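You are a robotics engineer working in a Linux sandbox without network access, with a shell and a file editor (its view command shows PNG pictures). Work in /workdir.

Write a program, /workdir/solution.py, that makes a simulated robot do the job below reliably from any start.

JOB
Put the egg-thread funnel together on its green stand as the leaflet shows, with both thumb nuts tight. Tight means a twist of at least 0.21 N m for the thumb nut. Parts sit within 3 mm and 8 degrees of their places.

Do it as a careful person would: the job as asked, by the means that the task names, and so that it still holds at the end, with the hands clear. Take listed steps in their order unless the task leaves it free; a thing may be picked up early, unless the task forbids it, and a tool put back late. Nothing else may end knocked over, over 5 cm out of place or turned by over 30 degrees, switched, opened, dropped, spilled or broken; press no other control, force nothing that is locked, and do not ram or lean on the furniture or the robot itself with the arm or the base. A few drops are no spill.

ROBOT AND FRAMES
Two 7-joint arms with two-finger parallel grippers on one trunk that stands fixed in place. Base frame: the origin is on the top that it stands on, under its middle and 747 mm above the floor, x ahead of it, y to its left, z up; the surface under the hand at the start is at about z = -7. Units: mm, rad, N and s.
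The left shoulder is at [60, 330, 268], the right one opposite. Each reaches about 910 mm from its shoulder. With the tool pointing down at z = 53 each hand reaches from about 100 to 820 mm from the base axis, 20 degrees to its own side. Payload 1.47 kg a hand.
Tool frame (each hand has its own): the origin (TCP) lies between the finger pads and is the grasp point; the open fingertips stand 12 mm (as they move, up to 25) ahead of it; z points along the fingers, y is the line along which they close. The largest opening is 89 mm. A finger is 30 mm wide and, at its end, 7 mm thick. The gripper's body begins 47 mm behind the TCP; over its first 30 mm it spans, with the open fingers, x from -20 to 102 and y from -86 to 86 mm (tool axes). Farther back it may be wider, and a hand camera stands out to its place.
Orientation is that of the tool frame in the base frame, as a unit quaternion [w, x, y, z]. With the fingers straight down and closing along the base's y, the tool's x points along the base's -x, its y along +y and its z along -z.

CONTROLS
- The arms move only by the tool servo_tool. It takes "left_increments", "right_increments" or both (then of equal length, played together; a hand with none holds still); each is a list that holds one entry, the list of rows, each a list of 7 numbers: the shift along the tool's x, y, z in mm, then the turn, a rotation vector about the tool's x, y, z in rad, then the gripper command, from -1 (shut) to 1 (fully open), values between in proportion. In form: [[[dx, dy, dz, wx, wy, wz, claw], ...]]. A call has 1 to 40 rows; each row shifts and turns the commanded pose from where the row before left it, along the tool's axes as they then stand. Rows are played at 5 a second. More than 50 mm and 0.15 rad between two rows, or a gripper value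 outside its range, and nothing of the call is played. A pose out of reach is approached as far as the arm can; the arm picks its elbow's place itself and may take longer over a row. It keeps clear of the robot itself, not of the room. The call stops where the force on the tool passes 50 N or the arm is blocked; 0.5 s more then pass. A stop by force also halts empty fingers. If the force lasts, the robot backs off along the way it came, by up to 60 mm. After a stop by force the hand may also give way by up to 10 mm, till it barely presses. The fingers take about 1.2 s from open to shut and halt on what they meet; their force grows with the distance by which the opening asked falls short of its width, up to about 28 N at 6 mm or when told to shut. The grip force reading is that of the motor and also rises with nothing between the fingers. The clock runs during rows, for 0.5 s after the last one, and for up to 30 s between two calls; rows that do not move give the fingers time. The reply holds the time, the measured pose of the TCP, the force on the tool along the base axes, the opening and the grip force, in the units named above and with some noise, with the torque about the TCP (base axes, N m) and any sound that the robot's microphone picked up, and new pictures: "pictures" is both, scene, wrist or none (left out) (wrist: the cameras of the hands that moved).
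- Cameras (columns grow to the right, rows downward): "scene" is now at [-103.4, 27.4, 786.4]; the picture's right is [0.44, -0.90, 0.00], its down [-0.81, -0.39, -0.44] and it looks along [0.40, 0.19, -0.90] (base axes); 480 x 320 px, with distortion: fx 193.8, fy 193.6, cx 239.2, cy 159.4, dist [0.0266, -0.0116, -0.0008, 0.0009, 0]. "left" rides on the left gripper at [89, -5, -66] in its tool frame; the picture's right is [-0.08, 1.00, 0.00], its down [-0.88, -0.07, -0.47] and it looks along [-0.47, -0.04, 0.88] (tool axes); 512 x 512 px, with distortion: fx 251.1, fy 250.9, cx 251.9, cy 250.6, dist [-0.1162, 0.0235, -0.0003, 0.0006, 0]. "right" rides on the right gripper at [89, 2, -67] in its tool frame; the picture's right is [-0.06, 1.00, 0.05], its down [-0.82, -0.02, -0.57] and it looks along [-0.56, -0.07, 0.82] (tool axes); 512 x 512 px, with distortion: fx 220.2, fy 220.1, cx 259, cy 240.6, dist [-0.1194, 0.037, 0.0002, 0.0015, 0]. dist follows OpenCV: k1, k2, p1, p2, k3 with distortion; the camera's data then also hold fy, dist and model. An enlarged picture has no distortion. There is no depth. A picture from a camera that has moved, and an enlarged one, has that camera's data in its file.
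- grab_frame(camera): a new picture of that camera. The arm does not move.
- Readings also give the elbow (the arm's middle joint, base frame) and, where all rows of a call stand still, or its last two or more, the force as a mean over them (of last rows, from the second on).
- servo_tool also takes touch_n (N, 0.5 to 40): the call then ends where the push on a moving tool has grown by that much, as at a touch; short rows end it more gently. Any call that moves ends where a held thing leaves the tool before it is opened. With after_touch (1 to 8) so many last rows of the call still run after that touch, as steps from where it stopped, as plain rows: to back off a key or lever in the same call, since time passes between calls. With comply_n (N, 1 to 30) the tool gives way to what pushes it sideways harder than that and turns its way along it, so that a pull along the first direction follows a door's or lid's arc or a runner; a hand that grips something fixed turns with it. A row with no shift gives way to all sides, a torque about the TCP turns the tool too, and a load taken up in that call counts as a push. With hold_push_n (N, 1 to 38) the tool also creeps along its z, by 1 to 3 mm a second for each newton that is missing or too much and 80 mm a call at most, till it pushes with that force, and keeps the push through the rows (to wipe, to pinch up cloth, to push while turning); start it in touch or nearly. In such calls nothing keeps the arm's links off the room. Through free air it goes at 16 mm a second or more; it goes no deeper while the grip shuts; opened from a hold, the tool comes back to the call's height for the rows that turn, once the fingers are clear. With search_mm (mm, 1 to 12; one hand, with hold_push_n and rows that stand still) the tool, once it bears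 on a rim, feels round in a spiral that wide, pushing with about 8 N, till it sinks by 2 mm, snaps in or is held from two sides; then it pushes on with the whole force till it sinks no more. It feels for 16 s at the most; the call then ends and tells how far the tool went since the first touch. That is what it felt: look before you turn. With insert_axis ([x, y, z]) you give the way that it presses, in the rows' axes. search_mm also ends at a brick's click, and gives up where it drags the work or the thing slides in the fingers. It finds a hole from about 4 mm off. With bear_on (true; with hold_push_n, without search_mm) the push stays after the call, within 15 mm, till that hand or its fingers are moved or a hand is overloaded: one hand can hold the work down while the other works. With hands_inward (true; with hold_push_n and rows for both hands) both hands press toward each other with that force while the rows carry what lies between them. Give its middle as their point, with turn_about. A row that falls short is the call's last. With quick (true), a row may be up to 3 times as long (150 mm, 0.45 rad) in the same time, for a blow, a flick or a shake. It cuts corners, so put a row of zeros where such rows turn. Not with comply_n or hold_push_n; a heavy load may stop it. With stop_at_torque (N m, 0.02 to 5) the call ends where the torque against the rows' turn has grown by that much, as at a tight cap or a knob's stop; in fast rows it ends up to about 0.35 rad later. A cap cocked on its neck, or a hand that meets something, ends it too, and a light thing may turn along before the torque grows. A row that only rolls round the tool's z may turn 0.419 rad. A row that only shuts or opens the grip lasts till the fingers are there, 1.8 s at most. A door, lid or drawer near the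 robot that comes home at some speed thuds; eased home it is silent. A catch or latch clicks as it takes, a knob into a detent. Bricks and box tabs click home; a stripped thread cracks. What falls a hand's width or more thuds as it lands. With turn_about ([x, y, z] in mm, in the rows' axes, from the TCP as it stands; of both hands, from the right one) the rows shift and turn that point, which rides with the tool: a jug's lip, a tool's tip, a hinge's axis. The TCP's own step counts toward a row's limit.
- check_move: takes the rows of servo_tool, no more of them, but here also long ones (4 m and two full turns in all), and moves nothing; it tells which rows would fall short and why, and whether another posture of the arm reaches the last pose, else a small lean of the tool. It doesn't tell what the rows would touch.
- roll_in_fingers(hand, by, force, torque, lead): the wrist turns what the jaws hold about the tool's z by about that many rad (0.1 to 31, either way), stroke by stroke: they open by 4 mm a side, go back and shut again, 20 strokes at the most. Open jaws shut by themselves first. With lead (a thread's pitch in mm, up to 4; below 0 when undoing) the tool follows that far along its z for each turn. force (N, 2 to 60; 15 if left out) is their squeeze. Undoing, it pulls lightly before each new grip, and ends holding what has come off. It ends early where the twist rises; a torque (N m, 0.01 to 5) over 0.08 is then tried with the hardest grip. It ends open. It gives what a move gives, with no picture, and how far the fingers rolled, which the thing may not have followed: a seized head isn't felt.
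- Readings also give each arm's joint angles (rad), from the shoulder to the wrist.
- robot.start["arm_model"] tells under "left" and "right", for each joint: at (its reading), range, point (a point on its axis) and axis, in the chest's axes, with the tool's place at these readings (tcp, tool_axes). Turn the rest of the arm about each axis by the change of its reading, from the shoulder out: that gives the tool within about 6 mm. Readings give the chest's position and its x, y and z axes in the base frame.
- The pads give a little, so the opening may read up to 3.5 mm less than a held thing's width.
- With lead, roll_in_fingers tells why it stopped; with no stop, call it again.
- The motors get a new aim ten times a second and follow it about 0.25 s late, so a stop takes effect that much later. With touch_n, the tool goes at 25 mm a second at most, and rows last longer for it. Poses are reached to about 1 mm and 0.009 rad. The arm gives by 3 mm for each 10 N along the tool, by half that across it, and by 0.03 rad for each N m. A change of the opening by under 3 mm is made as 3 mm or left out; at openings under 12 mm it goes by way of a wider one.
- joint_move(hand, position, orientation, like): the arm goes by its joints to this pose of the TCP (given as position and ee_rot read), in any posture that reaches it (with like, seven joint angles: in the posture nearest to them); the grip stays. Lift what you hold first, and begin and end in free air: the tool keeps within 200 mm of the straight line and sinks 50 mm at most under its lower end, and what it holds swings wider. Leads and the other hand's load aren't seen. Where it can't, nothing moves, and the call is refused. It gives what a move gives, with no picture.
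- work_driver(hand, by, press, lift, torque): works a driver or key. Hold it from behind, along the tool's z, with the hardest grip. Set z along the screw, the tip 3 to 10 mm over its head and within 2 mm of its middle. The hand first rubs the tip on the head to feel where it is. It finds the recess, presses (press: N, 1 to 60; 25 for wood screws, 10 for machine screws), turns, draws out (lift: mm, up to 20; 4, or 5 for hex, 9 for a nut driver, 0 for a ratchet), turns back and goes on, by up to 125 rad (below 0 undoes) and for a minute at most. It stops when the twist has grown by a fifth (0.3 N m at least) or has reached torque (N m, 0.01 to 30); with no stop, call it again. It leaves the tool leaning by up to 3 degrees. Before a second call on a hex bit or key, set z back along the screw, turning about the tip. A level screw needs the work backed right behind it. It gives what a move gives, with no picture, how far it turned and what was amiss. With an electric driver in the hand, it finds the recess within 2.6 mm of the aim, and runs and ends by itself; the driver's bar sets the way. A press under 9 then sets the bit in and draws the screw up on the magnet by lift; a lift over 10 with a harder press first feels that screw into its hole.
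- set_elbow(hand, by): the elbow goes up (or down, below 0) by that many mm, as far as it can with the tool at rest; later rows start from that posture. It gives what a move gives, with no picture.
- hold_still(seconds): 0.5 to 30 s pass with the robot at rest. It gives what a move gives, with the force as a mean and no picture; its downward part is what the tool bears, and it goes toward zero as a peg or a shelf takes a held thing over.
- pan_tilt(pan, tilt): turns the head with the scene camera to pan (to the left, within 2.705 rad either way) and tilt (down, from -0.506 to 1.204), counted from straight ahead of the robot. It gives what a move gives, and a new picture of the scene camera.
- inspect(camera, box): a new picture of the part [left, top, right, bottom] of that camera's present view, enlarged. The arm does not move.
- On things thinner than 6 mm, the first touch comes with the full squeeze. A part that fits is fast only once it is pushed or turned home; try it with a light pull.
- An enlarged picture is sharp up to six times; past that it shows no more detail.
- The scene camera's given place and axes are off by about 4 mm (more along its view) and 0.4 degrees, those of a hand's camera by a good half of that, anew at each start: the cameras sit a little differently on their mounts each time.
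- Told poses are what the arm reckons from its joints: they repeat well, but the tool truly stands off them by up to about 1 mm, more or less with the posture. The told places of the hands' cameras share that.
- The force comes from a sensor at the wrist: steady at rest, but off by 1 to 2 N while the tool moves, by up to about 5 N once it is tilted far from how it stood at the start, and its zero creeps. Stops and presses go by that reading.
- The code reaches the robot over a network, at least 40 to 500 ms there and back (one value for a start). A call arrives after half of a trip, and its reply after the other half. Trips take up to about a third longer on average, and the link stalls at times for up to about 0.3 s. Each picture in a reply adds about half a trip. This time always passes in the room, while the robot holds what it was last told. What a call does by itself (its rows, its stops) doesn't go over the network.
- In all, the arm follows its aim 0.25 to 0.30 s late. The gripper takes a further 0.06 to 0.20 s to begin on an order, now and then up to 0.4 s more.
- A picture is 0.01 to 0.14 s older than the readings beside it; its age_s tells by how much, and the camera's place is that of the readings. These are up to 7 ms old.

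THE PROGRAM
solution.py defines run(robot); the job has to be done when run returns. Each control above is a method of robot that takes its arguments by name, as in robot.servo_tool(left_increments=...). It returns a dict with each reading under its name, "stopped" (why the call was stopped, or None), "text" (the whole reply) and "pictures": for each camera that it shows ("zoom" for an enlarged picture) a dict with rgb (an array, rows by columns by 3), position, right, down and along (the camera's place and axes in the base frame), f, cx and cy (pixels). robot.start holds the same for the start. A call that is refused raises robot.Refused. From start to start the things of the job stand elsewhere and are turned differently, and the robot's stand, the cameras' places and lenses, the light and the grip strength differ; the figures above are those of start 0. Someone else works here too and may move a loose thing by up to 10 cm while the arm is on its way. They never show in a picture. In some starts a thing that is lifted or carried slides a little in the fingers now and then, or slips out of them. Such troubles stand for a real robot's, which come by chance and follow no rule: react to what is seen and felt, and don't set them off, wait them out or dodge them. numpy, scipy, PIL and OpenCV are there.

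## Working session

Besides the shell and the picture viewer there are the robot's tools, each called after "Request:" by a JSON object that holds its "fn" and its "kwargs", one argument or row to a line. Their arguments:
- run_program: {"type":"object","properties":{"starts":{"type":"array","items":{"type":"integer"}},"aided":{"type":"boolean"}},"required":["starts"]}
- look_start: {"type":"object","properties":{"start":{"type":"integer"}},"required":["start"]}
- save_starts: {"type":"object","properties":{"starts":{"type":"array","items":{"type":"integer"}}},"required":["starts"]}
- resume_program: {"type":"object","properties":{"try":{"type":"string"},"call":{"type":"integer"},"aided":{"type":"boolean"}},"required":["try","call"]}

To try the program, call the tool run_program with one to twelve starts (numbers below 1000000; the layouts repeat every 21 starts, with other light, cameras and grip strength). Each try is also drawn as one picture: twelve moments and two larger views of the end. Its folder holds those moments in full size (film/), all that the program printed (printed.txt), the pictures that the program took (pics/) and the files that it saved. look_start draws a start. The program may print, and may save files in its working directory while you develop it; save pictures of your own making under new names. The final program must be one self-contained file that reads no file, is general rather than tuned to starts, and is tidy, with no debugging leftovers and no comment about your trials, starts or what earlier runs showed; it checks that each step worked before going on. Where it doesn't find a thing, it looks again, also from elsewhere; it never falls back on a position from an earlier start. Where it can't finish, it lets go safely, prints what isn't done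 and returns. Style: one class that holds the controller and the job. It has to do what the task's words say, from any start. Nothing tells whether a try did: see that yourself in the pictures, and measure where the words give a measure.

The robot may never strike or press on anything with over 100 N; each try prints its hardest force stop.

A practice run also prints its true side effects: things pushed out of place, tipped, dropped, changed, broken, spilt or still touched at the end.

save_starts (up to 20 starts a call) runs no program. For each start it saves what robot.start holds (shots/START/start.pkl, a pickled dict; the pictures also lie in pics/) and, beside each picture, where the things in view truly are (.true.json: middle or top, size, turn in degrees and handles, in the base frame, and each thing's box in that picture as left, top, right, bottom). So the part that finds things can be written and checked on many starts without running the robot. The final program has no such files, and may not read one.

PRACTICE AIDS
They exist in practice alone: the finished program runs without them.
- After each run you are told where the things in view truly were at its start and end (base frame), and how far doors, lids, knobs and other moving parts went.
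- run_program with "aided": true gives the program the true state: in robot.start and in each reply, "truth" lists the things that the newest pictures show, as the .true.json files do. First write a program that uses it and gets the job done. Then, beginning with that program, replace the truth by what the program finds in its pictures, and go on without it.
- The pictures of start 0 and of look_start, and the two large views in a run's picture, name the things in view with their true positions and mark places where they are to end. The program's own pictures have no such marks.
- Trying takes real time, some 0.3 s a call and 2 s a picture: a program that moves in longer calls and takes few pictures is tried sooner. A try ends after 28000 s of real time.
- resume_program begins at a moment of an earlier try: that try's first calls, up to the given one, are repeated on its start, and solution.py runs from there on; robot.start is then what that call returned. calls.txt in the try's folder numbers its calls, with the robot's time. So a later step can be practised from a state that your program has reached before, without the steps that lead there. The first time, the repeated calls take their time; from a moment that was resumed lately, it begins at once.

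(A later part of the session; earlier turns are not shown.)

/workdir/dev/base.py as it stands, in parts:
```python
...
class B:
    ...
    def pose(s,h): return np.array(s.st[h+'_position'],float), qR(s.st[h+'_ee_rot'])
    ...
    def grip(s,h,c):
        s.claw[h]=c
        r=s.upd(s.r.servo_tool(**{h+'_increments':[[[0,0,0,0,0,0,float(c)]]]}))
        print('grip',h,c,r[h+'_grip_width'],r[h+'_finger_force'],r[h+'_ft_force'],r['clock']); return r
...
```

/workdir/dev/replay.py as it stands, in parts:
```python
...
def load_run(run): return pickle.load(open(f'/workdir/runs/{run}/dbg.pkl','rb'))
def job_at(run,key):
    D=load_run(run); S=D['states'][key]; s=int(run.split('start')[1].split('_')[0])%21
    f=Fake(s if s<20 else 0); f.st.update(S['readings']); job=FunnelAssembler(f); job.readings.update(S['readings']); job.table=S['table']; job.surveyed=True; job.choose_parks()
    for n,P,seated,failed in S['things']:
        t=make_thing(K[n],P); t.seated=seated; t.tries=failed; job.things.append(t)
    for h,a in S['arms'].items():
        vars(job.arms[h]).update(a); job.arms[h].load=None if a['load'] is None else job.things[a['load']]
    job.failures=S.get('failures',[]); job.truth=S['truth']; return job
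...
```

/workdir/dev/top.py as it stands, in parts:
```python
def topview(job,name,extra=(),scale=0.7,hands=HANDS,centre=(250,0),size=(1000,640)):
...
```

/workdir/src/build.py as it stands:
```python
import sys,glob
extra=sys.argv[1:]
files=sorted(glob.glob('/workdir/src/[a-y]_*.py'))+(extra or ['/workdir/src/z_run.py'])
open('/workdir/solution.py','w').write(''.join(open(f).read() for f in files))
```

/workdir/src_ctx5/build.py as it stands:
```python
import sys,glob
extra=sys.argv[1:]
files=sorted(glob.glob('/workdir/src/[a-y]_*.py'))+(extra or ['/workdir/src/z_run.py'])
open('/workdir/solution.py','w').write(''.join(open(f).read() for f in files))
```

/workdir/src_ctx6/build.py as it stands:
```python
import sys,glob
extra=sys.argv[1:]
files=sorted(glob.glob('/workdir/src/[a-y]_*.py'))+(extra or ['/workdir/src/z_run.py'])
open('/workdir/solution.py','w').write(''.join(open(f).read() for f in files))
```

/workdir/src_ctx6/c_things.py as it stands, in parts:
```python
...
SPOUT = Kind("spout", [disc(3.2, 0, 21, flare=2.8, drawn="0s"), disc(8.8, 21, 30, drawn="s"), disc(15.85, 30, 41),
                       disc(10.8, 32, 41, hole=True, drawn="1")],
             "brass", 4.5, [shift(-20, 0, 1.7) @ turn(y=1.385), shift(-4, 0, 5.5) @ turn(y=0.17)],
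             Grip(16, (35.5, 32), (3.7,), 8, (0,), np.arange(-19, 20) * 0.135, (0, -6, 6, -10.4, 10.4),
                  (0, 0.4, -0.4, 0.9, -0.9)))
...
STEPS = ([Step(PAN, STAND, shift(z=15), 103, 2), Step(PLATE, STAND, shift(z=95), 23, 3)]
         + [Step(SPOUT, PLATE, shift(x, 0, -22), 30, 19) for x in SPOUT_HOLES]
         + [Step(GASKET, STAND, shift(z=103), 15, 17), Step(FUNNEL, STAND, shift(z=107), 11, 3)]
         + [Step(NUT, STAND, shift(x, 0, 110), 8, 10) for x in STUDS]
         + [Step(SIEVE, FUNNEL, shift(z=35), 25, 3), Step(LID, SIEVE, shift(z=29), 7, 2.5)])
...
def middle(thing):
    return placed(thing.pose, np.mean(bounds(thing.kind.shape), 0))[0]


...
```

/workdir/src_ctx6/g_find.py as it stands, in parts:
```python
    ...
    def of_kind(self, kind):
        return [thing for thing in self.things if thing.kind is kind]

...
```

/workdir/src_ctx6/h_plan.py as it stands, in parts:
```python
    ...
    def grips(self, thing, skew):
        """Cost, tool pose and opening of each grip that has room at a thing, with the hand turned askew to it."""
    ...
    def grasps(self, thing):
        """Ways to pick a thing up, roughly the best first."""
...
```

Request:
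{"fn": "run_program", "kwargs": {
  "starts": [7,0,1,10],
  "aided": true
}}

```text
start 7: the program ran to its end; ended at 1329 s after 605 calls; force stops 0; side effects: none; picture: runs/028_start7/film.png
truly, at the start (base frame, mm): drip pan middle [327.0, -79.0, 8.0], turned 84.0 degrees; spout plate middle [99.0, 532.0, 17.0], turned 103.0 degrees; gasket middle [204.0, 549.0, 15.0], turned 96.0 degrees; copper funnel middle [397.0, 562.0, 25.0], turned -82.0 degrees; brass spout middle [176.0, -83.0, 0.0], turned -68.0 degrees; brass spout middle [173.0, -141.0, 0.0], turned 159.0 degrees; brass spout middle [490.0, -112.0, 0.0], turned -167.0 degrees; brass spout middle [153.0, 214.0, 0.0], turned 7.0 degrees; yolk sieve middle [425.0, 149.0, 13.0], turned -98.0 degrees; funnel lid middle [405.0, -116.0, 11.0], turned -93.0 degrees; thumb nut middle [558.0, -46.0, 5.0], turned 52.0 degrees; thumb nut middle [93.0, -132.0, 5.0], turned 168.0 degrees; leaflet middle [600.0, 268.0, 127.0], turned -83.0 degrees; spout rack middle [249.0, -42.0, 13.0], turned -91.0 degrees; funnel stand middle [256.0, 231.0, 54.0], turned -86.0 degrees; plate rest middle [158.0, 540.0, 4.0], turned -82.0 degrees
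truly, at the end (base frame, mm): drip pan middle [256.0, 230.0, 22.0], turned -86.0 degrees; spout plate middle [257.0, 232.0, 94.0], turned 94.0 degrees; copper funnel middle [257.0, 231.0, 132.0], turned 94.0 degrees; yolk sieve middle [257.0, 232.0, 155.0], turned -86.0 degrees; funnel lid middle [257.0, 232.0, 182.0], turned -86.0 degrees; thumb nut middle [264.0, 125.0, 115.0], turned 130.0 degrees; plate rest middle [158.0, 540.0, 4.0], turned -82.0 degrees
Trying again: the left hand was stopped: stopped in row 5 (left hand): the held thing left the tool; the commanded pose is now the measured one.
Trying again: the spout isn't in the fingers.
Trying again: the left hand was stopped: stopped in row 5 (left hand): the held thing left the tool; the commanded pose is now the measured one.
Trying again: the spout isn't in the fingers.
Trying again: the right hand fell short.
Trying again: the spout doesn't show well in the fingers.
The funnel is together.
calls 605 clock 1328.7

start 0: the program ran to its end; ended at 1368 s after 669 calls; force stops 0; side effects: none; picture: runs/028_start0/film.png
truly, at the start (base frame, mm): drip pan middle [485.0, 44.0, 6.0], turned 91.0 degrees; spout plate middle [120.0, 567.0, 15.0], turned 67.0 degrees; gasket middle [198.0, 524.0, 13.0], turned 60.0 degrees; copper funnel middle [352.0, 483.0, 23.0], turned -101.0 degrees; brass spout middle [178.0, -290.0, -2.0], turned -12.0 degrees; brass spout middle [360.0, 169.0, -2.0], turned -36.0 degrees; brass spout middle [171.0, 258.0, -2.0], turned -179.0 degrees; brass spout middle [132.0, -88.0, -2.0], turned 157.0 degrees; brass spout middle [290.0, -239.0, -2.0], turned 72.0 degrees; yolk sieve middle [320.0, -44.0, 11.0], turned 102.0 degrees; funnel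 lid middle [450.0, -125.0, 9.0], turned 7.0 degrees; thumb nut middle [192.0, -197.0, 3.0], turned 90.0 degrees; thumb nut middle [50.0, -90.0, 3.0], turned -33.0 degrees; leaflet middle [638.0, 264.0, 125.0], turned -86.0 degrees; plate rest middle [159.0, 537.0, 2.0], turned -112.0 degrees; spout rack middle [171.0, -2.0, 11.0], turned -65.0 degrees
truly, at the end (base frame, mm): drip pan middle [254.0, 217.0, 20.0], turned -85.0 degrees; spout plate middle [254.0, 218.0, 92.0], turned -85.0 degrees; gasket middle [254.0, 217.0, 98.0], turned 95.0 degrees; copper funnel middle [253.0, 217.0, 130.0], turned 95.0 degrees; yolk sieve middle [253.0, 217.0, 153.0], turned -85.0 degrees; funnel lid middle [254.0, 217.0, 180.0], turned -85.0 degrees; thumb nut middle [263.0, 112.0, 113.0], turned 59.0 degrees; thumb nut middle [245.0, 323.0, 113.0], turned 8.0 degrees; plate rest middle [159.0, 537.0, 2.0], turned -112.0 degrees
Trying again: the left hand was stopped: stopped in row 5 (left hand): the held thing left the tool; the commanded pose is now the measured one.
Trying again: the drip pan isn't in the fingers.
Trying again: the drip pan has slid in the fingers.
Trying again: the spout plate has slid in the fingers.
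Trying again: the left hand fell short.
Trying again: no free way for the right arm.
Trying again: the spout has slid in the fingers.
Trying again: the left hand was stopped: stopped in row 5 (left hand): the held thing left the tool; the commanded pose is now the measured one.
Trying again: the sieve isn't in the fingers.
The funnel is together.
calls 669 clock 1367.5

start 1: the program ran to its end; ended at 393 s after 231 calls; force stops 0; side effects: none; picture: runs/028_start1/film.png
truly, at the start (base frame, mm): drip pan middle [277.0, -186.0, 9.0], turned -91.0 degrees; spout plate middle [207.0, 446.0, 18.0], turned 91.0 degrees; gasket middle [318.0, 419.0, 16.0], turned 98.0 degrees; copper funnel middle [473.0, 347.0, 26.0], turned -82.0 degrees; brass spout middle [376.0, 142.0, 1.0], turned -24.0 degrees; brass spout middle [448.0, -43.0, 1.0], turned 125.0 degrees; brass spout middle [421.0, 135.0, 1.0], turned -20.0 degrees; brass spout middle [438.0, -293.0, 1.0], turned -135.0 degrees; brass spout middle [171.0, -200.0, 21.0], turned 96.0 degrees; yolk sieve middle [351.0, -98.0, 14.0], turned -89.0 degrees; funnel lid middle [348.0, -252.0, 12.0], turned -103.0 degrees; thumb nut middle [252.0, -298.0, 6.0], turned -120.0 degrees; thumb nut middle [180.0, -331.0, 6.0], turned -28.0 degrees; funnel stand middle [266.0, 102.0, 55.0], turned -98.0 degrees; leaflet middle [614.0, -40.0, 128.0], turned -103.0 degrees; plate rest middle [271.0, 426.0, 5.0], turned -96.0 degrees
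truly, at the end (base frame, mm): drip pan middle [265.0, 101.0, 23.0], turned 82.0 degrees; spout plate middle [266.0, 102.0, 95.0], turned 82.0 degrees; gasket middle [318.0, 419.0, 16.0], turned 98.0 degrees; copper funnel middle [473.0, 347.0, 26.0], turned -82.0 degrees; brass spout middle [270.0, 125.0, 89.0], turned -109.0 degrees; brass spout middle [272.0, 148.0, 89.0], turned -114.0 degrees; brass spout middle [266.0, 102.0, 89.0], turned 139.0 degrees; brass spout middle [438.0, -293.0, 1.0], turned -135.0 degrees; brass spout middle [171.0, -200.0, 21.0], turned 96.0 degrees; yolk sieve middle [351.0, -98.0, 14.0], turned -89.0 degrees; funnel lid middle [348.0, -252.0, 12.0], turned -103.0 degrees; thumb nut middle [252.0, -298.0, 6.0], turned -120.0 degrees; thumb nut middle [180.0, -331.0, 6.0], turned -28.0 degrees
Trying again: no grip for the spout.
Trying again: no grip for the spout.
Trying again: no grip for the spout.
Trying again: no grip for the spout.
Trying again: no grip for the spout.
Trying again: no grip for the spout.
Trying again: no grip for the spout.
Trying again: no grip for the spout.
Trying again: no grip for the spout.
Trying again: no grip for the spout.
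Trying again: no grip for the spout.
Trying again: no grip for the spout.
Trying again: no grip for the spout.
Trying again: no grip for the spout.
Trying again: no grip for the spout.
Trying again: no grip for the spout.
Trying again: no grip for the spout.
Not done: spout, spout, gasket, funnel, thumb nut, thumb nut, sieve, lid
calls 231 clock 393.3

start 10: the program ran to its end; ended at 551 s after 307 calls; force stops 0; side effects: none; picture: runs/028_start10/film.png
truly, at the start (base frame, mm): drip pan middle [420.0, -623.0, 3.0], turned -175.0 degrees; spout plate middle [123.0, 130.0, 12.0], turned 75.0 degrees; gasket middle [206.0, 114.0, 10.0], turned 80.0 degrees; copper funnel middle [362.0, -8.0, 20.0], turned 111.0 degrees; brass spout middle [406.0, -202.0, -4.0], turned -154.0 degrees; brass spout middle [86.0, -479.0, -4.0], turned 175.0 degrees; brass spout middle [273.0, -547.0, -4.0], turned -73.0 degrees; brass spout middle [242.0, -513.0, 16.0], turned 34.0 degrees; brass spout middle [348.0, -305.0, -4.0], turned -84.0 degrees; yolk sieve middle [442.0, -442.0, 8.0], turned -99.0 degrees; funnel lid middle [68.0, -139.0, 6.0], turned 113.0 degrees; thumb nut middle [25.0, -445.0, 0.0], turned -48.0 degrees; thumb nut middle [323.0, -387.0, 0.0], turned 88.0 degrees; leaflet middle [545.0, -106.0, 123.0], turned -77.0 degrees; funnel stand middle [204.0, -164.0, 49.0], turned -80.0 degrees; plate rest middle [164.0, 124.0, -1.0], turned -99.0 degrees
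truly, at the end (base frame, mm): drip pan middle [204.0, -164.0, 17.0], turned -81.0 degrees; spout plate middle [205.0, -165.0, 89.0], turned -80.0 degrees; gasket middle [206.0, 114.0, 10.0], turned 80.0 degrees; copper funnel middle [362.0, -8.0, 20.0], turned 111.0 degrees; brass spout middle [212.0, -210.0, 84.0], turned -42.0 degrees; brass spout middle [205.0, -165.0, 84.0], turned -39.0 degrees; brass spout middle [201.0, -142.0, 84.0], turned -139.0 degrees; brass spout middle [209.0, -187.0, 84.0], turned -50.0 degrees; yolk sieve middle [442.0, -442.0, 8.0], turned -99.0 degrees; funnel lid middle [68.0, -139.0, 6.0], turned 113.0 degrees; thumb nut middle [25.0, -445.0, 0.0], turned -48.0 degrees; thumb nut middle [323.0, -387.0, 0.0], turned 88.0 degrees; leaflet middle [545.0, -106.0, 123.0], turned -77.0 degrees
Trying again: the spout plate has slid in the fingers.
Trying again: the right arm was stopped: stopped (right hand): the held thing left the tool; the commanded pose is now the measured one.
Trying again: the spout isn't in the fingers.
Trying again: no grip for the spout.
Trying again: no grip for the spout.
Trying again: no grip for the spout.
Trying again: no grip for the spout.
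Trying again: no grip for the spout.
Trying again: no grip for the spout.
Trying again: no grip for the spout.
Trying again: no grip for the spout.
Trying again: no grip for the spout.
Trying again: no grip for the spout.
Trying again: no grip for the spout.
Trying again: no grip for the spout.
Trying again: no grip for the spout.
Trying again: no grip for the spout.
Trying again: no grip for the spout.
Trying again: no grip for the spout.
Not done: spout, gasket, funnel, thumb nut, thumb nut, sieve, lid
calls 307 clock 550.5
```

```bash
cd /workdir && grep -v "^[0-9]*   fit\|lower left" runs/028_start1/log.txt | tail -50 | cut -c1-220; cat dev/replay.py dev/top.py
```

```text
145 pick spout [448.4 -43.1   1.7] left p10 c5.3 w32 t 248
155 do_step spout t 262
155 seat spout p-70 ^12 t 262
166 let_go w 15.2 f 28.0 z 85.7 t 276
170 do_step spout t 279
170 pick spout [376.1 142.    1.7] left p21 c8.3 w32 t 279
181 do_step spout t 295
181 seat spout p79 ^15 t 295
192 let_go w 15.2 f 27.4 z 87.7 t 307
196 do_step spout t 310
196   ERROR no grip for the spout
196 do_step spout t 310
196 pick spout [420.5 134.    1.7] left p56 c3.9 w32 t 310
209 do_step spout t 336
209 seat spout p-23 ^9 t 336
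223 let_go w 15.2 f 28.0 z 82.2 t 354
227 do_step spout t 357
227   ERROR no grip for the spout
227 do_step spout t 357
227   ERROR no grip for the spout
227 do_step spout t 357
227   ERROR no grip for the spout
227 do_step spout t 357
227   ERROR no grip for the spout
227 do_step spout t 357
227   ERROR no grip for the spout
227 do_step spout t 357
227   ERROR no grip for the spout
227 do_step spout t 357
227   ERROR no grip for the spout
227 do_step spout t 357
227   ERROR no grip for the spout
227 do_step spout t 357
227   ERROR no grip for the spout
227 do_step spout t 357
227   ERROR no grip for the spout
227 do_step spout t 357
227   ERROR no grip for the spout
227 do_step spout t 357
227   ERROR no grip for the spout
227 do_step spout t 357
227   ERROR no grip for the spout
227 do_step spout t 357
227   ERROR no grip for the spout
227 do_step spout t 357
227   ERROR no grip for the spout
227 do_step spout t 357
227   ERROR no grip for the spout
227 leave left t 357
231 leave right t 393
exec(open('/workdir/dev/fake.py').read())
from PIL import Image
K={k.name:k for k in INVENTORY}
def load_run(run): return pickle.load(open(f'/workdir/runs/{run}/dbg.pkl','rb'))
def job_at(run,key):
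    D=load_run(run); S=D['states'][key]; s=int(run.split('start')[1].split('_')[0])%21
    f=Fake(s if s<20 else 0); f.st.update(S['readings']); job=FunnelAssembler(f); job.readings.update(S['readings']); job.table=S['table']; job.surveyed=True; job.choose_parks()
    for n,P,seated,failed in S['things']:
        t=make_thing(K[n],P); t.seated=seated; t.tries=failed; job.things.append(t)
    for h,a in S['arms'].items():
        vars(job.arms[h]).update(a); job.arms[h].load=None if a['load'] is None else job.things[a['load']]
    job.failures=S.get('failures',[]); job.truth=S['truth']; return job
def bands(sh): return [Band(*b) for b in sh]
def get_view(run,m):
    v=SimpleNamespace(**m); v.loads=[(bands(sh),P) for sh,P in m['loads']]
    v.rgb=np.asarray(Image.open(sorted(glob.glob(f'/workdir/runs/{run}/pics/*.png'),key=lambda f:int(os.path.basename(f).split('_')[0]))[3+m['file']]).convert('RGB'))
    v.tone=make_view(v.camera,dict(rgb=v.rgb,position=[0,0,0],right=[1,0,0],down=[0,1,0],along=[0,0,1],f=1,cx=0,cy=0)).tone; v.hue=v.free=None; return v
def get_fit(run,F):
    return K[F['name']]._replace(shape=bands(F['shape'])),[get_view(run,m) for m in F['views']],[(bands(sh),P) for sh,P in F['scene']]
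def overlay(v,kind,pose,scene,col=(0,255,255),im=None,gain=1.3):
    im=np.clip(v.rgb[:,:,::-1]*gain,0,255).astype(np.uint8) if im is None else im
    im=np.ascontiguousarray(im); draw(im,v,visible_edges(v,make_thing(kind,pose),scene)[0],col,r=0.9); return im
def topview(job,name,extra=(),scale=0.7,hands=HANDS,centre=(250,0),size=(1000,640)):
    im=np.full((size[1],size[0],3),255,np.uint8)
    def px(p): p=np.atleast_2d(p); return np.int32(np.c_[size[0]/2-(p[:,1]-centre[1])*scale,size[1]/2-(p[:,0]-centre[0])*scale])
    for sh,P in [(TABLE.shape,job.table)]+job.solids()[:1]+job.solids()[3:]:
        for b in sh:
            pts=placed(P,skin([b._replace(hole=False)],4)); cv2.polylines(im,[cv2.convexHull(px(pts))],True,(0,0,0),1,cv2.LINE_AA)
    for h in HANDS: cv2.circle(im,tuple(px(job.arms[h].chain.shoulder)[0].tolist()),int(50*scale),(0,0,255),1)
    for B in extra:
        for b in B: cv2.circle(im,tuple(px(b)[0].tolist()),int(b[3]*scale),(255,100,0),1)
    cv2.imwrite(name,im); return im
```

```bash
cd /workdir && grep -v "lower left" runs/028_start10/log.txt | tail -100 | head -70 | cut -c1-220
```

```text
149 do_step spout plate t 281
149 seat spout plate p-0 ^0 t 281
158   fit sight_host stand sup 0.65 moved [-0.2 -0.1 -0.1] [ 0.  -0.  -0.1] err [-0.3 -0.   0.4] tilt 0.0/0
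159   fit sight_load spout plate sup 0.77 moved [0.1 0.7 0.1] [0.3 0.1 0.1] err [0.3 0.1 0.8] tilt 0.3/0
161 let_go w 56.1 f 28.1 z 95.6 t 302
164   fit sight_host stand sup 0.72 moved [0.  0.3 0.1] [-0.  -0.   0.1] err [-0.3  0.3  0.5] tilt 0.0/0
165   fit check_seat spout plate sup 0.76 moved [ 0.7 -0.1  0.4] [-0.  -0.1 -0. ] err [-0.6  0.2  0.9] tilt 0.1/0
165 do_step spout t 305
165 pick spout [ 405.5 -201.4   -4.3] right p10 c4.3 w32 t 305
169   fit sight spout sup 0.68 moved [-0.8  0.4 -0.1] [ 0.   0.  -1.1] err [-1.2  0.9 -0.4] tilt 79.4/79
171   fit sight spout sup 0.70 moved [ 0.1 -0.  -0.2] [0.  0.  0.1] err [-1.1  0.9 -0.6] tilt 79.4/79
176 do_step spout t 323
176 seat spout p-70 ^10 t 323
184   fit sight_host spout plate sup 0.75 moved [ 1.8 -0.4 -0.2] [0.  0.  0.1] err [ 0.4 -0.1  0.3] tilt 0.0/0
185   fit sight_load spout sup 0.82 moved [ 0.2 -0.3  0.1] [0.6 0.1 0.1] err [-0.4 -0.5  0.6] tilt 0.5/1
187 let_go w 15.2 f 28.1 z 83.5 t 338
190   fit sight_host spout plate sup 0.77 moved [-0.3  0.1 -0.1] [0.  0.  0.1] err [0.1 0.  0.1] tilt 0.0/0
191   fit check_seat spout sup 0.78 moved [-0.9 -0.8 -0.1] [ 0.5 -0.8 -0. ] err [ 0.  -0.1 -0.5] tilt 0.9/0
191 do_step spout t 341
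191 pick spout [ 347.6 -304.1   -4.3] right p10 c7.2 w32 t 341
195   fit sight spout sup 0.64 moved [-0.2 -0.9 -0.1] [-0.   0.  -0.8] err [-0.5  0.  -0.4] tilt 79.4/79
197   fit sight spout sup 0.69 moved [ 0.  -0.  -0.2] [-0.   0.   0.4] err [-0.5 -0.  -0.6] tilt 79.4/79
202 do_step spout t 358
202 seat spout p-70 ^12 t 358
210   fit sight_host spout plate sup 0.71 moved [-0.  -0.1  0.2] [0.  0.  0.1] err [ 0.1 -0.   0.4] tilt 0.0/0
211   fit sight_load spout sup 0.82 moved [-0.4 -0.7 -0.8] [-2.6  1.9  0. ] err [0.2 0.3 0.1] tilt 3.3/5
213 let_go w 15.2 f 27.0 z 85.0 t 373
216   fit sight_host spout plate sup 0.75 moved [ 0.1  0.1 -0. ] [ 0.   0.  -0.1] err [0.2 0.1 0.3] tilt 0.0/0
217   fit check_seat spout sup 0.71 moved [-0.2 -0.7 -0.3] [ 0.8 -0.5 -0. ] err [-0.2 -0.3 -0.5] tilt 0.9/0
217 do_step spout t 375
217 pick spout [  86.1 -479.    -4.3] right p2 c10.5 w32 t 375
224   fit sight spout sup 0.68 moved [-0.3  0.4 -0.1] [ 0.  -0.  -0.6] err [-0.2  0.4 -0.4] tilt 79.4/79
226   fit sight spout sup 0.70 moved [ 0.2  0.5 -0.3] [-0.  0.  0.] err [-0.   0.9 -0.7] tilt 79.4/79
231 do_step spout t 399
231 seat spout p-77 ^12 t 399
232   REFUSED joint_move it found no way there; nothing moved
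234   REFUSED joint_move it found no way there; nothing moved
244   fit sight_host spout plate sup 0.71 moved [ 0.2 -0.3 -0.2] [0.  0.  0.2] err [ 0.4 -0.2  0.1] tilt 0.0/0
245   fit sight_load spout sup 0.78 moved [-0.6 -0.9 -2.2] [-0.6  0.6  0. ] err [-0.9 -1.2  0.9] tilt 1.0/1
247 let_go w 15.2 f 27.7 z 86.6 t 422
250   fit sight_host spout plate sup 0.68 moved [-0.1  0.5  0.1] [ 0.  0. -0.] err [0.3 0.3 0.2] tilt 0.0/0
251   fit check_seat spout sup 0.65 moved [ 0.2 -0.5  0. ] [ 0.6  0.2 -0. ] err [ 0.5 -0.2 -0.3] tilt 0.7/0
251 do_step spout t 425
251 pick spout [ 272.6 -546.7   -4.3] right p48 c5.5 w32 t 425
255   fit sight spout sup 0.64 moved [ 0.1 -0.6 -0.1] [-0.   0.   0.3] err [-0.3 -0.4 -0.4] tilt 79.4/79
257   fit sight spout sup 0.66 moved [ 0.1  0.  -0.1] [ 0. -0.  0.] err [-0.2 -0.3 -0.5] tilt 79.4/79
262 do_step spout t 443
262 seat spout p-31 ^12 t 443
264   STOP joint_move stopped (right hand): the held thing left the tool; the commanded pose is now the measured one
264   SOUND heard: thud
264   ERROR the right arm was stopped: stopped (right hand): the held thing left the tool; the commanded pose is now the measured one
264 do_step spout t 448
265   ERROR the spout isn't in the fingers
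265 do_step spout t 450
265 find_again spout t 450
272   adopt [('1.84', [248.0, -230.0, 9.0], True), ('1.80', [249.0, -230.0, 12.0], False), ('1.69', [250.0, -231.0, 15.0], False), ('1.66', [247.0, -229.0, 6.0], False)] ['err [-0.1  0.3 -0.6] tilt 80.2/79']
272 pick spout [ 242.3 -511.3   15.9] right p33 c4.2 w32 t 461
278   fit sight spout sup 0.58 moved [ 0.7 -1.6 -1.2] [-1.3 -0.6 -0.1] err [ 1.   0.1 -1.3] tilt 8.3/9
280   fit sight spout sup 0.66 moved [-0.1  0.4 -1.7] [ 3.  -0.  -0.1] err [ 0.9  0.5 -3. ] tilt 11.3/9
285 do_step spout t 488
285 seat spout p23 ^4 t 488
296   fit sight_host spout plate sup 0.62 moved [-0.9 -0.3  0.7] [-0.  -0.  -0.3] err [-0.7 -0.   0.9] tilt 0.0/0
297   fit sight_load spout sup 0.66 moved [-0.5  1.  -0.3] [ 1.3  0.5 -0.2] err [-1.5  2.  -3.3] tilt 1.5/2
299 let_go w 15.2 f 27.5 z 78.6 t 510
302   fit sight_host spout plate sup 0.63 moved [-0.1 -0.3  0.1] [0. 0. 0.] err [-0.7  0.7  1. ] tilt 0.0/0
303   fit check_seat spout sup 0.68 moved [-0.7  0.9 -4.9] [-0.6 -0.2  0. ] err [-1.3  1.3 -4.4] tilt 0.6/0
303 do_step spout t 513
303   ERROR no grip for the spout
303 do_step spout t 513
303   ERROR no grip for the spout
```

```bash
cd /workdir && export OMP_NUM_THREADS=1 OPENBLAS_NUM_THREADS=1 && cat > /tmp/a.py <<'E'
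exec(open('/workdir/dev/replay.py').read()); exec(open('/workdir/dev/top.py').read())
ims=[]
for run,key in (('028_start1',(227,'do_step')),('028_start10',(303,'do_step'))):
    job=job_at(run,key)
    for t in job.things: print(t.kind.name,middle(t),t.seated,t.tries,t.pose[:3,2])
    step=[s for s in STEPS][sum(t.seated for t in job.things)]
    for t in job.of_kind(SPOUT):
        if not t.seated:
            print('loose',middle(t),[len(job.grips(t,s)) for s in SPOUT.grip.skews],len(list(islice(job.grasps(t),60))))
    ims.append(topview(job,'/tmp/a.png',scale=1.2,centre=(300,-200),size=(800,640)))
cv2.imwrite('/tmp/a.png',np.hstack(ims))
E
python /tmp/a.py; ls runs/028_start1/film
```

```text
leaflet [670.08 -51.43  90.47] False 0 [-0.88  0.16  0.44]
stand [265.66 101.74  55.45] False 0 [0. 0. 1.]
gasket [317.78 418.7   15.62] False 0 [-0.  0.  1.]
funnel [473.31 347.29  26.16] False 0 [-0.  0.  1.]
spout plate [265.66 101.74  95.45] True 1 [0. 0. 1.]
spout rack [ 142.41 -180.13   14.18] False 0 [0. 0. 1.]
drip pan [265.66 101.74  24.45] True 1 [0. 0. 1.]
sieve [351.85 -97.84  14.43] False 0 [-0.  0.  1.]
lid [ 348.35 -252.14   12.1 ] False 0 [ 0. -0.  1.]
plate rest [270.07 425.33   5.21] False 0 [-0.  0.  1.]
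thumb nut [ 252.98 -298.09    6.19] False 0 [0. 0. 1.]
thumb nut [ 180.82 -331.44    6.19] False 0 [-0. -0.  1.]
spout [271.9  147.32  89.95] True 1 [0. 0. 1.]
spout [268.78 124.53  89.95] True 1 [0. 0. 1.]
spout [ 438.67 -292.96    1.69] False 8 [-0.69  0.7   0.18]
spout [265.66 101.74  89.95] True 1 [0. 0. 1.]
spout [ 422.63 -295.6     1.69] False 8 [0.53 0.83 0.18]
loose [ 438.67 -292.96    1.69] [0, 0, 0, 0, 0] 0
loose [ 422.63 -295.6     1.69] [0, 0, 0, 0, 0] 0
leaflet [598.73 -92.77  82.15] False 0 [-0.85 -0.2   0.5 ]
stand [ 204.29 -164.27   49.98] False 0 [ 0. -0.  1.]
gasket [205.29 114.66  10.01] False 0 [ 0. -0.  1.]
funnel [362.47  -6.95  20.58] False 0 [ 0. -0.  1.]
spout plate [ 204.29 -164.28   89.98] True 1 [ 0. -0.  1.]
spout rack [ 236.13 -411.16    8.22] False 0 [ 0. -0.  1.]
drip pan [ 204.29 -164.27   18.98] True 1 [ 0. -0.  1.]
sieve [ 442.02 -441.91    8.26] False 0 [ 0. -0.  1.]
lid [  67.57 -138.85    5.87] False 0 [-0. -0.  1.]
plate rest [163.58 124.33  -0.77] False 0 [-0. -0.  1.]
thumb nut [  24.4  -444.27    0.23] False 0 [-0.  0.  1.]
thumb nut [ 322.57 -386.04    0.14] False 0 [-0. -0.  1.]
spout [ 211.97 -209.63   84.48] True 1 [ 0. -0.  1.]
spout [ 208.13 -186.95   84.48] True 1 [ 0. -0.  1.]
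spout [ 204.29 -164.28   84.48] True 1 [ 0. -0.  1.]
spout [ 200.45 -141.6    84.48] True 1 [ 0. -0.  1.]
spout [ 247.87 -229.68    9.42] False 15 [-0.27 -0.95  0.17]
loose [ 247.87 -229.68    9.42] [0, 0, 0, 0, 0] 0
00_0s.png
01_9s.png
02_34s.png
03_53s.png
04_77s.png
05_121s.png
06_151s.png
07_180s.png
08_226s.png
09_265s.png
10_337s.png
11_393s.png
```

View /tmp/a.png

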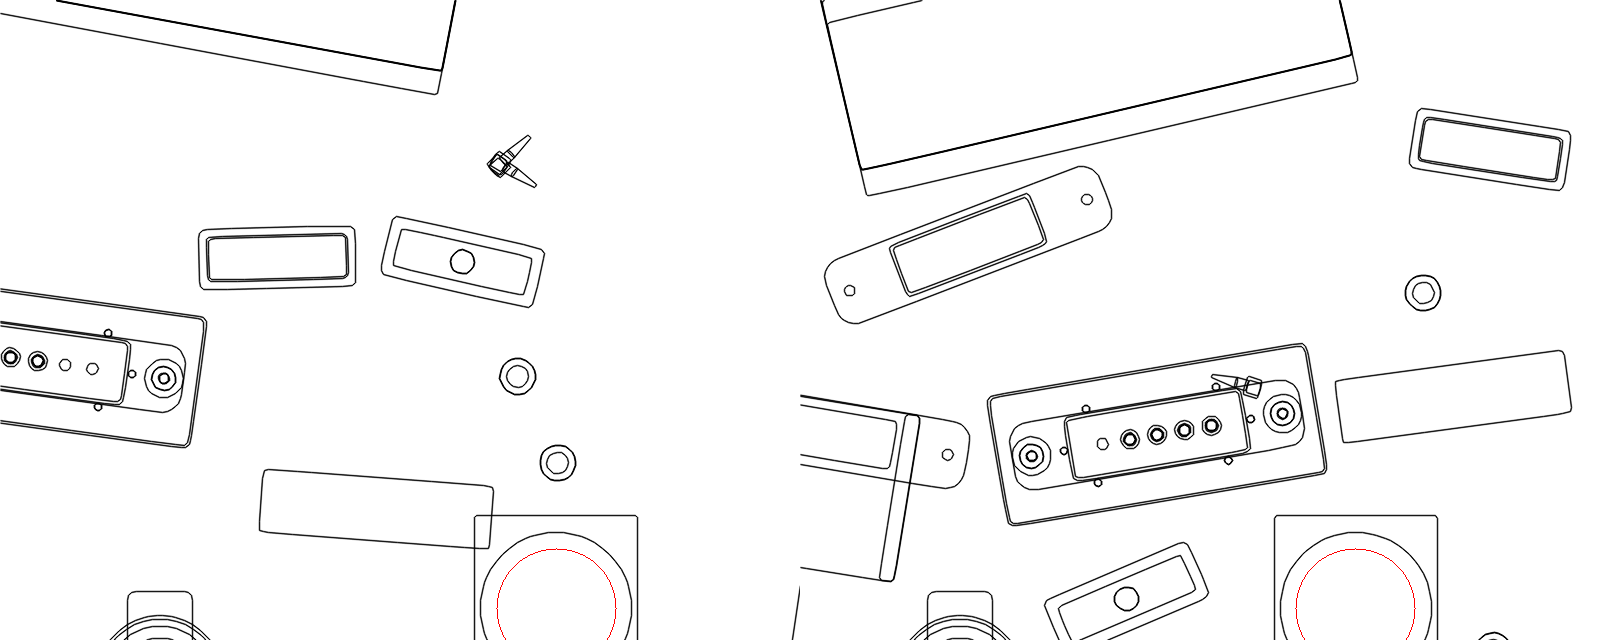

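```bash
cd /workdir && for f in runs/02[3-8]*/log.txt; do echo "== $f $(grep -c 'let_go' $f) placements"; grep -E "left the tool|slid in|isn't where|adopt" $f | grep -v "ERROR the .* was stopped" | cut -c1-170; done
```

```text
== runs/025_start0/log.txt 9 placements
71   ERROR the drip pan has slid in the fingers
207   ERROR the spout has slid in the fingers
240   ERROR the spout isn't where it was
269   ERROR the spout has slid in the fingers
== runs/025_start17/log.txt 6 placements
== runs/025_start19/log.txt 9 placements
199   ERROR the spout isn't where it was
277   ERROR the spout isn't where it was
395   STOP servo_tool stopped in row 1 (left hand): the held thing left the tool; the commanded pose is now the measured one
== runs/025_start7/log.txt 6 placements
122   STOP joint_move stopped (right hand): the held thing left the tool; the commanded pose is now the measured one
306   ERROR the spout isn't where it was
== runs/027_start17/log.txt 15 placements
227   ERROR the spout has slid in the fingers
276   ERROR the spout isn't where it was
286   adopt [('1.48', [395.0, -75.0, -1.0], True), ('1.26', [396.0, -75.0, 6.0], False), ('1.12', [263.0, -112.0, 17.0], False), ('1.09', [375.0, -66.0, -1.0], False)] ['
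549   ERROR the lid isn't where it was
556   adopt [('2.52', [394.0, 239.0, 8.0], True), ('2.37', [394.0, 239.0, 10.0], False), ('1.85', [393.0, 239.0, 20.0], False), ('1.40', [390.0, 239.0, 36.0], False)] ['e
== runs/027_start19/log.txt 15 placements
== runs/027_start7/log.txt 12 placements
100   ERROR the spout plate has slid in the fingers
233   adopt [('1.82', [77.0, 14.0, 0.0], True), ('1.59', [77.0, 15.0, 3.0], False), ('1.32', [76.0, 18.0, 12.0], False), ('1.24', [60.0, 15.0, 1.0], False)] ['err [0.  0.
== runs/028_start0/log.txt 15 placements
117   STOP servo_tool stopped in row 5 (left hand): the held thing left the tool; the commanded pose is now the measured one
129   adopt [('2.23', [488.0, 44.0, 3.0], True), ('2.05', [487.0, 46.0, 10.0], False), ('1.89', [486.0, 48.0, 23.0], False), ('1.80', [486.0, 49.0, 27.0], False)] ['err [
153   ERROR the drip pan has slid in the fingers
189   ERROR the spout plate has slid in the fingers
350   ERROR the spout has slid in the fingers
600   STOP servo_tool stopped in row 5 (left hand): the held thing left the tool; the commanded pose is now the measured one
612   adopt [('2.17', [319.0, -42.0, 9.0], True), ('2.10', [317.0, -43.0, 14.0], False), ('1.82', [318.0, -40.0, 23.0], False), ('1.55', [321.0, -40.0, 34.0], False)] ['e
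== runs/028_start1/log.txt 5 placements
== runs/028_start10/log.txt 6 placements
149   ERROR the spout plate has slid in the fingers
264   STOP joint_move stopped (right hand): the held thing left the tool; the commanded pose is now the measured one
272   adopt [('1.84', [248.0, -230.0, 9.0], True), ('1.80', [249.0, -230.0, 12.0], False), ('1.69', [250.0, -231.0, 15.0], False), ('1.66', [247.0, -229.0, 6.0], False)] 
== runs/028_start7/log.txt 14 placements
155   STOP servo_tool stopped in row 5 (left hand): the held thing left the tool; the commanded pose is now the measured one
165   adopt [('1.73', [198.0, -87.0, -0.0], True), ('1.66', [198.0, -89.0, 4.0], False), ('1.62', [178.0, -84.0, 4.0], False), ('1.55', [199.0, -91.0, 8.0], False)] ['err
181   STOP servo_tool stopped in row 5 (left hand): the held thing left the tool; the commanded pose is now the measured one
192   adopt [('1.78', [157.0, 138.0, -0.0], True), ('1.63', [158.0, 138.0, 3.0], False), ('1.35', [159.0, 138.0, 8.0], False), ('1.20', [162.0, 139.0, 13.0], False)] ['er
```

```bash
cd /workdir && for r in 028_start7 028_start0; do echo == $r; grep -v "lower left\|  roll" runs/$r/log.txt | grep -B7 -A3 -E "fell short|doesn't show|no free way" | cut -c1-200; done
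```

```text
== 028_start7
182   ERROR the spout isn't in the fingers
182 do_step spout t 342
182 find_again spout t 342
192   adopt [('1.78', [157.0, 138.0, -0.0], True), ('1.63', [158.0, 138.0, 3.0], False), ('1.35', [159.0, 138.0, 8.0], False), ('1.20', [162.0, 139.0, 13.0], False)] ['err [ 0.9  1.2 -0.4] tilt 79.4/7
192 pick spout [73.4 16.   0.4] right p-33 c12.1 w24 t 358
199   fit sight spout sup 0.64 moved [-0.1 -1.2 -0.4] [0.  0.  0.5] err [ 0.3 -0.2  0. ] tilt 79.4/79
200   SHORT right hand out of reach, approached as far as the arm can: row 3 (row 3: the arm would meet the robot's body; short by 6.0 mm and 0.0 rad)
200   ERROR the right hand fell short
200 do_step spout t 381
201 pick spout [ 490.4 -110.8    0.4] right p56 c5.8 w32 t 382
205   fit sight spout sup 0.69 moved [-0.7 -0.8 -0.2] [ 0.   0.  -0.4] err [-0.3  0.4  0.2] tilt 79.4/79
--
319 pick spout [73.3 14.8  0. ] right p56 c14.9 w24 t 563
328   fit sight spout sup 0.71 moved [-0.3  1.  -0.2] [-0.  -0.   0.1] err [-0.   0.8 -0.2] tilt 79.4/79
330   fit sight spout sup 0.74 moved [ 0.2 -0.1 -0.2] [-0. -0. -0.] err [ 0.2  0.7 -0.4] tilt 79.4/79
335 do_step spout t 599
335 seat spout p-20 ^16 t 599
345   fit sight_host spout plate sup 0.76 moved [-0.1  0.  -0.2] [ 0.   0.  -0.2] err [ 0.8  0.7 -0.5] tilt 0.0/0
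346   fit sight_load spout sup 0.20 moved [ 1.7 -5.8 -3.4] [-2.1  0.3 -0.3] err [ 8.8 -1.2  0.3] tilt 2.0/22
346   ERROR the spout doesn't show well in the fingers
346 do_step spout t 616
346 lay_down right t 616
353 let_go w 15.2 f 27.5 z 1.0 t 635
== 028_start0
281   fit sight_host spout plate sup 0.75 moved [0.3 1.2 0.3] [0. 0. 0.] err [1.2 0.5 0.9] tilt 0.0/0
282   fit check_seat spout sup 0.82 moved [-0.9 -1.6 -1.5] [ 1.4 -1.3  0. ] err [ 0.4 -1.  -0.2] tilt 1.9/0
282 do_step spout t 486
282 pick spout [ 178.1 -290.4   -1.5] left p21 c10.3 w32 t 486
291   fit sight spout sup 0.64 moved [-0.4  2.  -0.2] [ 0.  -0.   1.9] err [-0.4  1.6  0.2] tilt 79.4/79
293   fit sight spout sup 0.67 moved [ 0.3  0.1 -0.3] [ 0. -0. -0.] err [-0.1  1.7 -0. ] tilt 79.4/79
295   SHORT left hand out of reach, approached as far as the arm can: row 3 (row 3: the arm would meet the robot's body; short by 3.0 mm and 0.0 rad)
295   ERROR the left hand fell short
295 do_step spout t 514
296 pick spout [130.9 -87.9  -1.5] left p-6 c6.8 w32 t 516
297   ERROR no free way for the right arm
297 do_step spout t 518
297 pick spout [419.3 229.7  -1.6] left p56 c3.5 w32 t 518
302   fit sight spout sup 0.70 moved [ 5.9 -4.5 -0.1] [  0.   -0.  -24.4] err [ 0.2 -0.8  0.3] tilt 79.5/79
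```

```bash
cd /workdir && export OMP_NUM_THREADS=1 OPENBLAS_NUM_THREADS=1 && cat > /tmp/a.py <<'E'
exec(open('/workdir/dev/replay.py').read())
for run,ns in (('028_start10',(262,264)),('028_start7',(155,181)),('028_start0',(117,600)),('025_start7',(120,121,122)),('025_start19',(395,))):
    D=load_run(run)
    for k,S in D['states'].items():
        if k[0] in ns and k[1] in('error','seat'):
            print(run,k,[(h,S['readings'][h+'_position'],S['readings']['clock'],S['things'][a['load']][0],np.round(a['grip'][:3,3],1),np.round(a['grip'][:3,2],2)) for h,a in S['arms'].items() if a['load'] is not None])
E
python /tmp/a.py; sed -n 255,268p runs/028_start10/calls.txt | cut -c1-250; sed -n 148,157p runs/028_start7/calls.txt | cut -c1-250;  grep -v "lower left" runs/025_start7/log.txt | grep -B8 -A1 "left the tool" | cut -c1-200 | head -30; sed -n 115,124p runs/025_start7/calls.txt
```

```text
028_start10 (262, 'seat') [('right', [250.1, -555.9, 101.5], 443.2, 'spout', array([ 7.3, -0. , 52.3]), array([-0.51,  0.  , -0.86]))]
028_start10 (264, 'error') [('right', [303.7, -232.4, 152.1], 447.9, 'spout', array([ 7.3, -0. , 52.3]), array([-0.51,  0.  , -0.86]))]
028_start7 (155, 'error') [('left', [180.3, -126.7, 93.6], 294.1, 'spout', array([25.3,  0. , 38.9]), array([-0.88, -0.  , -0.47]))]
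028_start7 (181, 'error') [('left', [155.4, 184.7, 99.3], 340.9, 'spout', array([-1.4, -0. , 55.7]), array([-0.27, -0.  , -0.96]))]
028_start0 (117, 'error') [('left', [486.3, 39.6, 94.6], 227.4, 'drip pan', array([-4.8, -0. , 30. ]), array([ 0.3 , -0.  , -0.95]))]
028_start0 (600, 'error') [('left', [319.4, -43.6, 116.8], 1266.9, 'sieve', array([-0.4, -0. , 46.2]), array([ 0.,  0., -1.]))]
025_start7 (121, 'seat') [('right', [485.6, -85.7, 104.3], 243.5, 'spout', array([ 3.7, -0. , 53.5]), array([-0.39, -0.  , -0.92]))]
025_start7 (122, 'error') [('right', [347.4, 95.1, 164.6], 246.2, 'spout', array([ 3.7, -0. , 53.5]), array([-0.39, -0.  , -0.92]))]
255 436.3 s servo_tool
256 438.2 s servo_tool
257 439.8 s servo_tool
258 441.4 s servo_tool
259 443.2 s servo_tool
260 446.4 s joint_move
261 447.9 s joint_move
262 449.6 s servo_tool
263 451.6 s joint_move
264 453.4 s joint_move
265 456.2 s joint_move
266 458.2 s joint_move
267 458.4 s grab_frame
268 460.6 s joint_move
148 286.0 s servo_tool
149 286.3 s inspect
150 287.4 s servo_tool
151 289.4 s servo_tool
152 291.1 s servo_tool
153 292.5 s servo_tool
154 294.1 s servo_tool
155 295.7 s servo_tool
156 298.0 s joint_move
157 299.8 s joint_move
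107 pick spout [73.3 15.8  0.3] right p41 c10.8 w24 t 209
110   ERROR no free way for the right arm
110 do_step spout t 217
110 pick spout [ 490.7 -111.2    0.3] right p56 c5.8 w32 t 217
114   fit sight spout sup 0.66 moved [-1.3 -0.7 -0.2] [-0. -0. -1.] err [-0.5  0.1  0.1] tilt 79.4/79
116   fit sight spout sup 0.66 moved [ 0.1  0.1 -0.3] [-0.  -0.  -0.1] err [-0.5  0.1 -0.2] tilt 79.4/79
121 do_step spout t 244
121 seat spout p-23 ^10 t 244
122   STOP joint_move stopped (right hand): the held thing left the tool; the commanded pose is now the measured one
122   SOUND heard: thud
122   ERROR the right arm was stopped: stopped (right hand): the held thing left the tool; the commanded pose is now the measured one
122 do_step spout t 246
115 235.0 s servo_tool
116 235.3 s inspect
117 236.4 s servo_tool
118 238.4 s servo_tool
119 240.0 s servo_tool
120 241.6 s servo_tool
121 243.5 s servo_tool
122 246.2 s joint_move
123 247.7 s servo_tool
124 250.5 s joint_move
```

```bash
cd /workdir && ls runs/028_start1/pics | head -60 | tr '\n' ' '; cat runs/028_start1/pics/$(ls runs/028_start1/pics | grep json | sed -n 12p) | head -c 900; echo; head -30 runs/028_start1/log.txt | cut -c1-160; cat dev/mkres.py; cat dev/lib.py | head -60
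```

```text
000_left.json 000_left.png 000_right.json 000_right.png 000_scene.json 000_scene.png 006_scene.json 006_scene.png 007_scene.json 007_scene.png 015_left.json 015_left.png 018_left.json 018_left.png 024_left.json 024_left.png 026_left.json 026_left.png 029_left.json 029_left.png 032_left.json 032_left.png 036_left.json 036_left.png 038_left.json 038_left.png 041_left.json 041_left.png 046_right.json 046_right.png 048_right.json 048_right.png 051_right.json 051_right.png 054_right.json 054_right.png 061_right.json 061_right.png 063_right.json 063_right.png 067_right.json 067_right.png 080_left.json 080_left.png 086_left.json 086_left.png 090_left.json 090_left.png 098_right.json 098_right.png 102_right.json 102_right.png 108_right.json 108_right.png 118_left.json 118_left.png 120_left.json 120_left.png 132_left.json 132_left.png {"position": [297.4, 34.3, 432.2], "right": [-0.7684, -0.6377, 0.0549], "down": [-0.4218, 0.5689, 0.706], "along": [-0.4814, 0.5192, -0.7061], "f": 281.5, "cx": 271.4, "cy": 251.6, "fy": 281.4, "dist": [-0.0823, 0.0023, 0.0011, 0.0009, 0], "model": "radial", "age_s": 0.047}
0 take_stock  t 0
55 calibrate -5.0 9 things t 77
55 feel_table -4.813464976081744 t 77
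88 calibrate -3.8 17 things t 161
88 do_step drip pan t 161
88 pick drip pan [ 279.9 -186.     9.2] left p17 c3.9 w70 t 161
96   fit sight drip pan sup 0.67 moved [0.3 0.2 0.1] [-0.   0.  -0.5] err [3.2 0.2 0.3] tilt 0.0/0
98   fit sight drip pan sup 0.74 moved [-2.6 -0.1  0.3] [-0.  0. -0.] err [0.6 0.1 0.6] tilt 0.0/0
103 do_step drip pan t 189
103 seat drip pan p17 ^0 t 189
113   fit sight_host stand sup 0.64 moved [-0.3 -0.3 -0.4] [ 0.   0.  -0.1] err [-0.6 -0.5  0.2] tilt 0.0/0
114   fit sight_load drip pan sup 0.72 moved [-0.3 -0.1 -0.5] [-0.2 -0.  -0. ] err [-0.6  0.2  1.3] tilt 0.3/0
116   lower left 1.9 True [-0.3, 0.4, -0.4] [-0.01, -0.02, 0.0]
116 let_go w 54.0 f 27.3 z 15.4 t 214
119   fit sight_host stand sup 0.47 moved [-0.3  0.2 -0. ] [ 0.  -0.   0.1] err [-0.9 -0.3  0.2] tilt 0.0/0
120   fit check_seat drip pan sup 0.74 moved [ 0.1 -0.8  0.3] [-0.5  0.2  0.1] err [ 0.2 -0.   1.4] tilt 0.5/0
120 do_step spout plate t 217
120 pick spout plate [206.3 445.2  18.4] left p8 c5.8 w72 t 217
124   fit sight spout plate sup 0.73 moved [-0.2  0.6 -0. ] [-0.   0.  -0.1] err [-0.9 -0.1  0.4] tilt 0.0/0
126   fit sight spout plate sup 0.76 moved [-0.4  0.1 -0.1] [-0.  -0.   0.1] err [-1.3  0.   0.3] tilt 0.0/0
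131 do_step spout plate t 231
131 seat spout plate p8 ^0 t 231
138   fit sight_host stand sup 0.57 moved [ 0.3 -0.1  0.1] [-0.  -0.  -0.1] err [-0.6 -0.3  0.2] tilt 0.0/0
139   fit sight_load spout plate sup 0.59 moved [-0.4 -0.1 -0.2] [-0.3  0.1  0.1] err [ 0.1 -0.5  1.1] tilt 0.3/0
141   lower left 1.8 False [-0.2, 0.2, -1.5] [-0.03, -0.01, 0.01]
141 let_go w 56.0 f 27.3 z 95.3 t 246
144   fit sight_host stand sup 0.61 moved [0.  0.6 0.1] [-0. -0.  0.] err [-0.6  0.3  0.4] tilt 0.0/0
145   fit check_seat spout plate sup 0.69 moved [ 0.5 -0.7  0.9] [-0.2 -0.1 -0.1] err [-0.  -0.4  1.2] tilt 0.2/0
145 do_step spout t 248
145 pick spout [448.4 -43.1   1.7] left p10 c5.3 w32 t 248
# usage: mkres.py run n [steps | code.py]  -> solution.py that resumes from the state logged at call n
import sys,pickle,base64,glob,os,numpy as np
run,n=sys.argv[1],int(sys.argv[2]); D=pickle.load(open(f'/workdir/runs/{run}/dbg.pkl','rb'))
keys=[k for k in D['states'] if k[0]==n]; key=([k for k in keys if k[1]=='do_step'] or keys)[0]; print(key)
S=dict(D['states'][key]); S.pop('truth'); R=dict(n=n,state=S,start=D['start'])
if len(sys.argv)>3:
    if sys.argv[3].isdigit(): R['steps']=int(sys.argv[3])
    else: R['code']=open(sys.argv[3]).read()
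open('/tmp/res.py','w').write('\n\nimport pickle,base64\nRESUME=pickle.loads(base64.b64decode(%r))\nfor _p in RESUME["start"]["pictures"].values(): _p["rgb"]=np.zeros(_p["rgb"],np.uint8)\n'%base64.b64encode(pickle.dumps(R)))
os.system('python /workdir/src/build.py /tmp/res.py /workdir/dev/dbg.py')
import glob,pickle,time,sys,json
for f in sorted(glob.glob('/workdir/src/[a-e]_*.py')): exec(compile(open(f).read(),f,'exec'))
np.set_printoptions(precision=2,suppress=True,linewidth=200)
def draw(im,view,P,col,sc=1,r=1):
    for u in pixels(view,P):
        if np.abs(u).max()<2000: cv2.circle(im,tuple(np.round(((u+.5)*sc-.5)*16).astype(int).tolist()),int(r*16),col,-1,cv2.LINE_AA,4)
def bgr(view): return np.clip(np.exp(view.tone)-15,0,255).astype(np.uint8)[:,:,::-1].copy()
def sheet(ims,cols,path='/tmp/a.png',sc=1):
    h=max(i.shape[0] for i in ims); w=max(i.shape[1] for i in ims); rows=-(-len(ims)//cols)
    M=np.zeros((rows*h,cols*w,3),np.uint8)
    for k,i in enumerate(ims): M[k//cols*h:k//cols*h+i.shape[0],k%cols*w:k%cols*w+i.shape[1]]=i
    cv2.imwrite(path,cv2.resize(M,None,fx=sc,fy=sc,interpolation=cv2.INTER_AREA))
def yaw_of(T): return np.degrees(np.arctan2(T[1,0],T[0,0]))
def dataset(n):
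    import glob
    d=pickle.load(open(glob.glob(f'/workdir/runs/01[23]_start{n}/survey.pkl')[0],'rb'))
    d['views']=[make_view(c,p,b) for c,p,b in d['log']]
    return d
NAMES={'drip pan':PAN,'spout plate':PLATE,'gasket':GASKET,'copper funnel':FUNNEL,'brass spout':SPOUT,'yolk sieve':SIEVE,'funnel lid':LID,'thumb nut':NUT,'funnel stand':STAND,'leaflet':LEAFLET,'spout rack':RACK,'plate rest':REST}
def true_level(truth): return np.mean([t['foot_top_z'][0] for t in truth if t['name'] in('drip pan','copper funnel','yolk sieve','funnel lid','thumb nut','funnel stand')])
def true_pose(t,level):
    k=NAMES[t['name']]; c=t['centre']; Z=turn(z=np.radians(t['yaw']))
    if k is LEAFLET: return shift(c[0],c[1],level)@Z@shift(0,-29.5)@k.rests[0]
    if k is SPOUT: return shift(*c)@shift(z=-20.5)
    if k is RACK and 45<t['tilt']<135: return shift(*c)@Z@turn(x=np.pi/2)@shift(z=-18)
    return shift(c[0],c[1],level+18*(k in(PLATE,GASKET)))@Z
def crop(v,c,rad,shapes=(),size=400,gain=1.2,pts=()):
    c=np.array(c,float); u=pixels(v,c[None])[0]; k=rad*v.focal[0]/norm(v.eye[:3,3]-c); sc=size/(2*k)
    M=np.array([[sc,0,size/2-u[0]*sc],[0,sc,size/2-u[1]*sc]]); im=cv2.warpAffine(np.clip(bgr(v)*gain,0,255).astype(np.uint8),M,(size,size),flags=cv2.INTER_CUBIC)
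    for P,col in [(placed(T,skin(sh,8)),(0,255,255)) for sh,T in shapes]+list(pts):
        for p in pixels(v,P):
            q=M@np.r_[p,1]
            if np.abs(q).max()<2000: cv2.circle(im,(int(q[0]*16),int(q[1]*16)),16,col,-1,cv2.LINE_AA,4)
    return im
```

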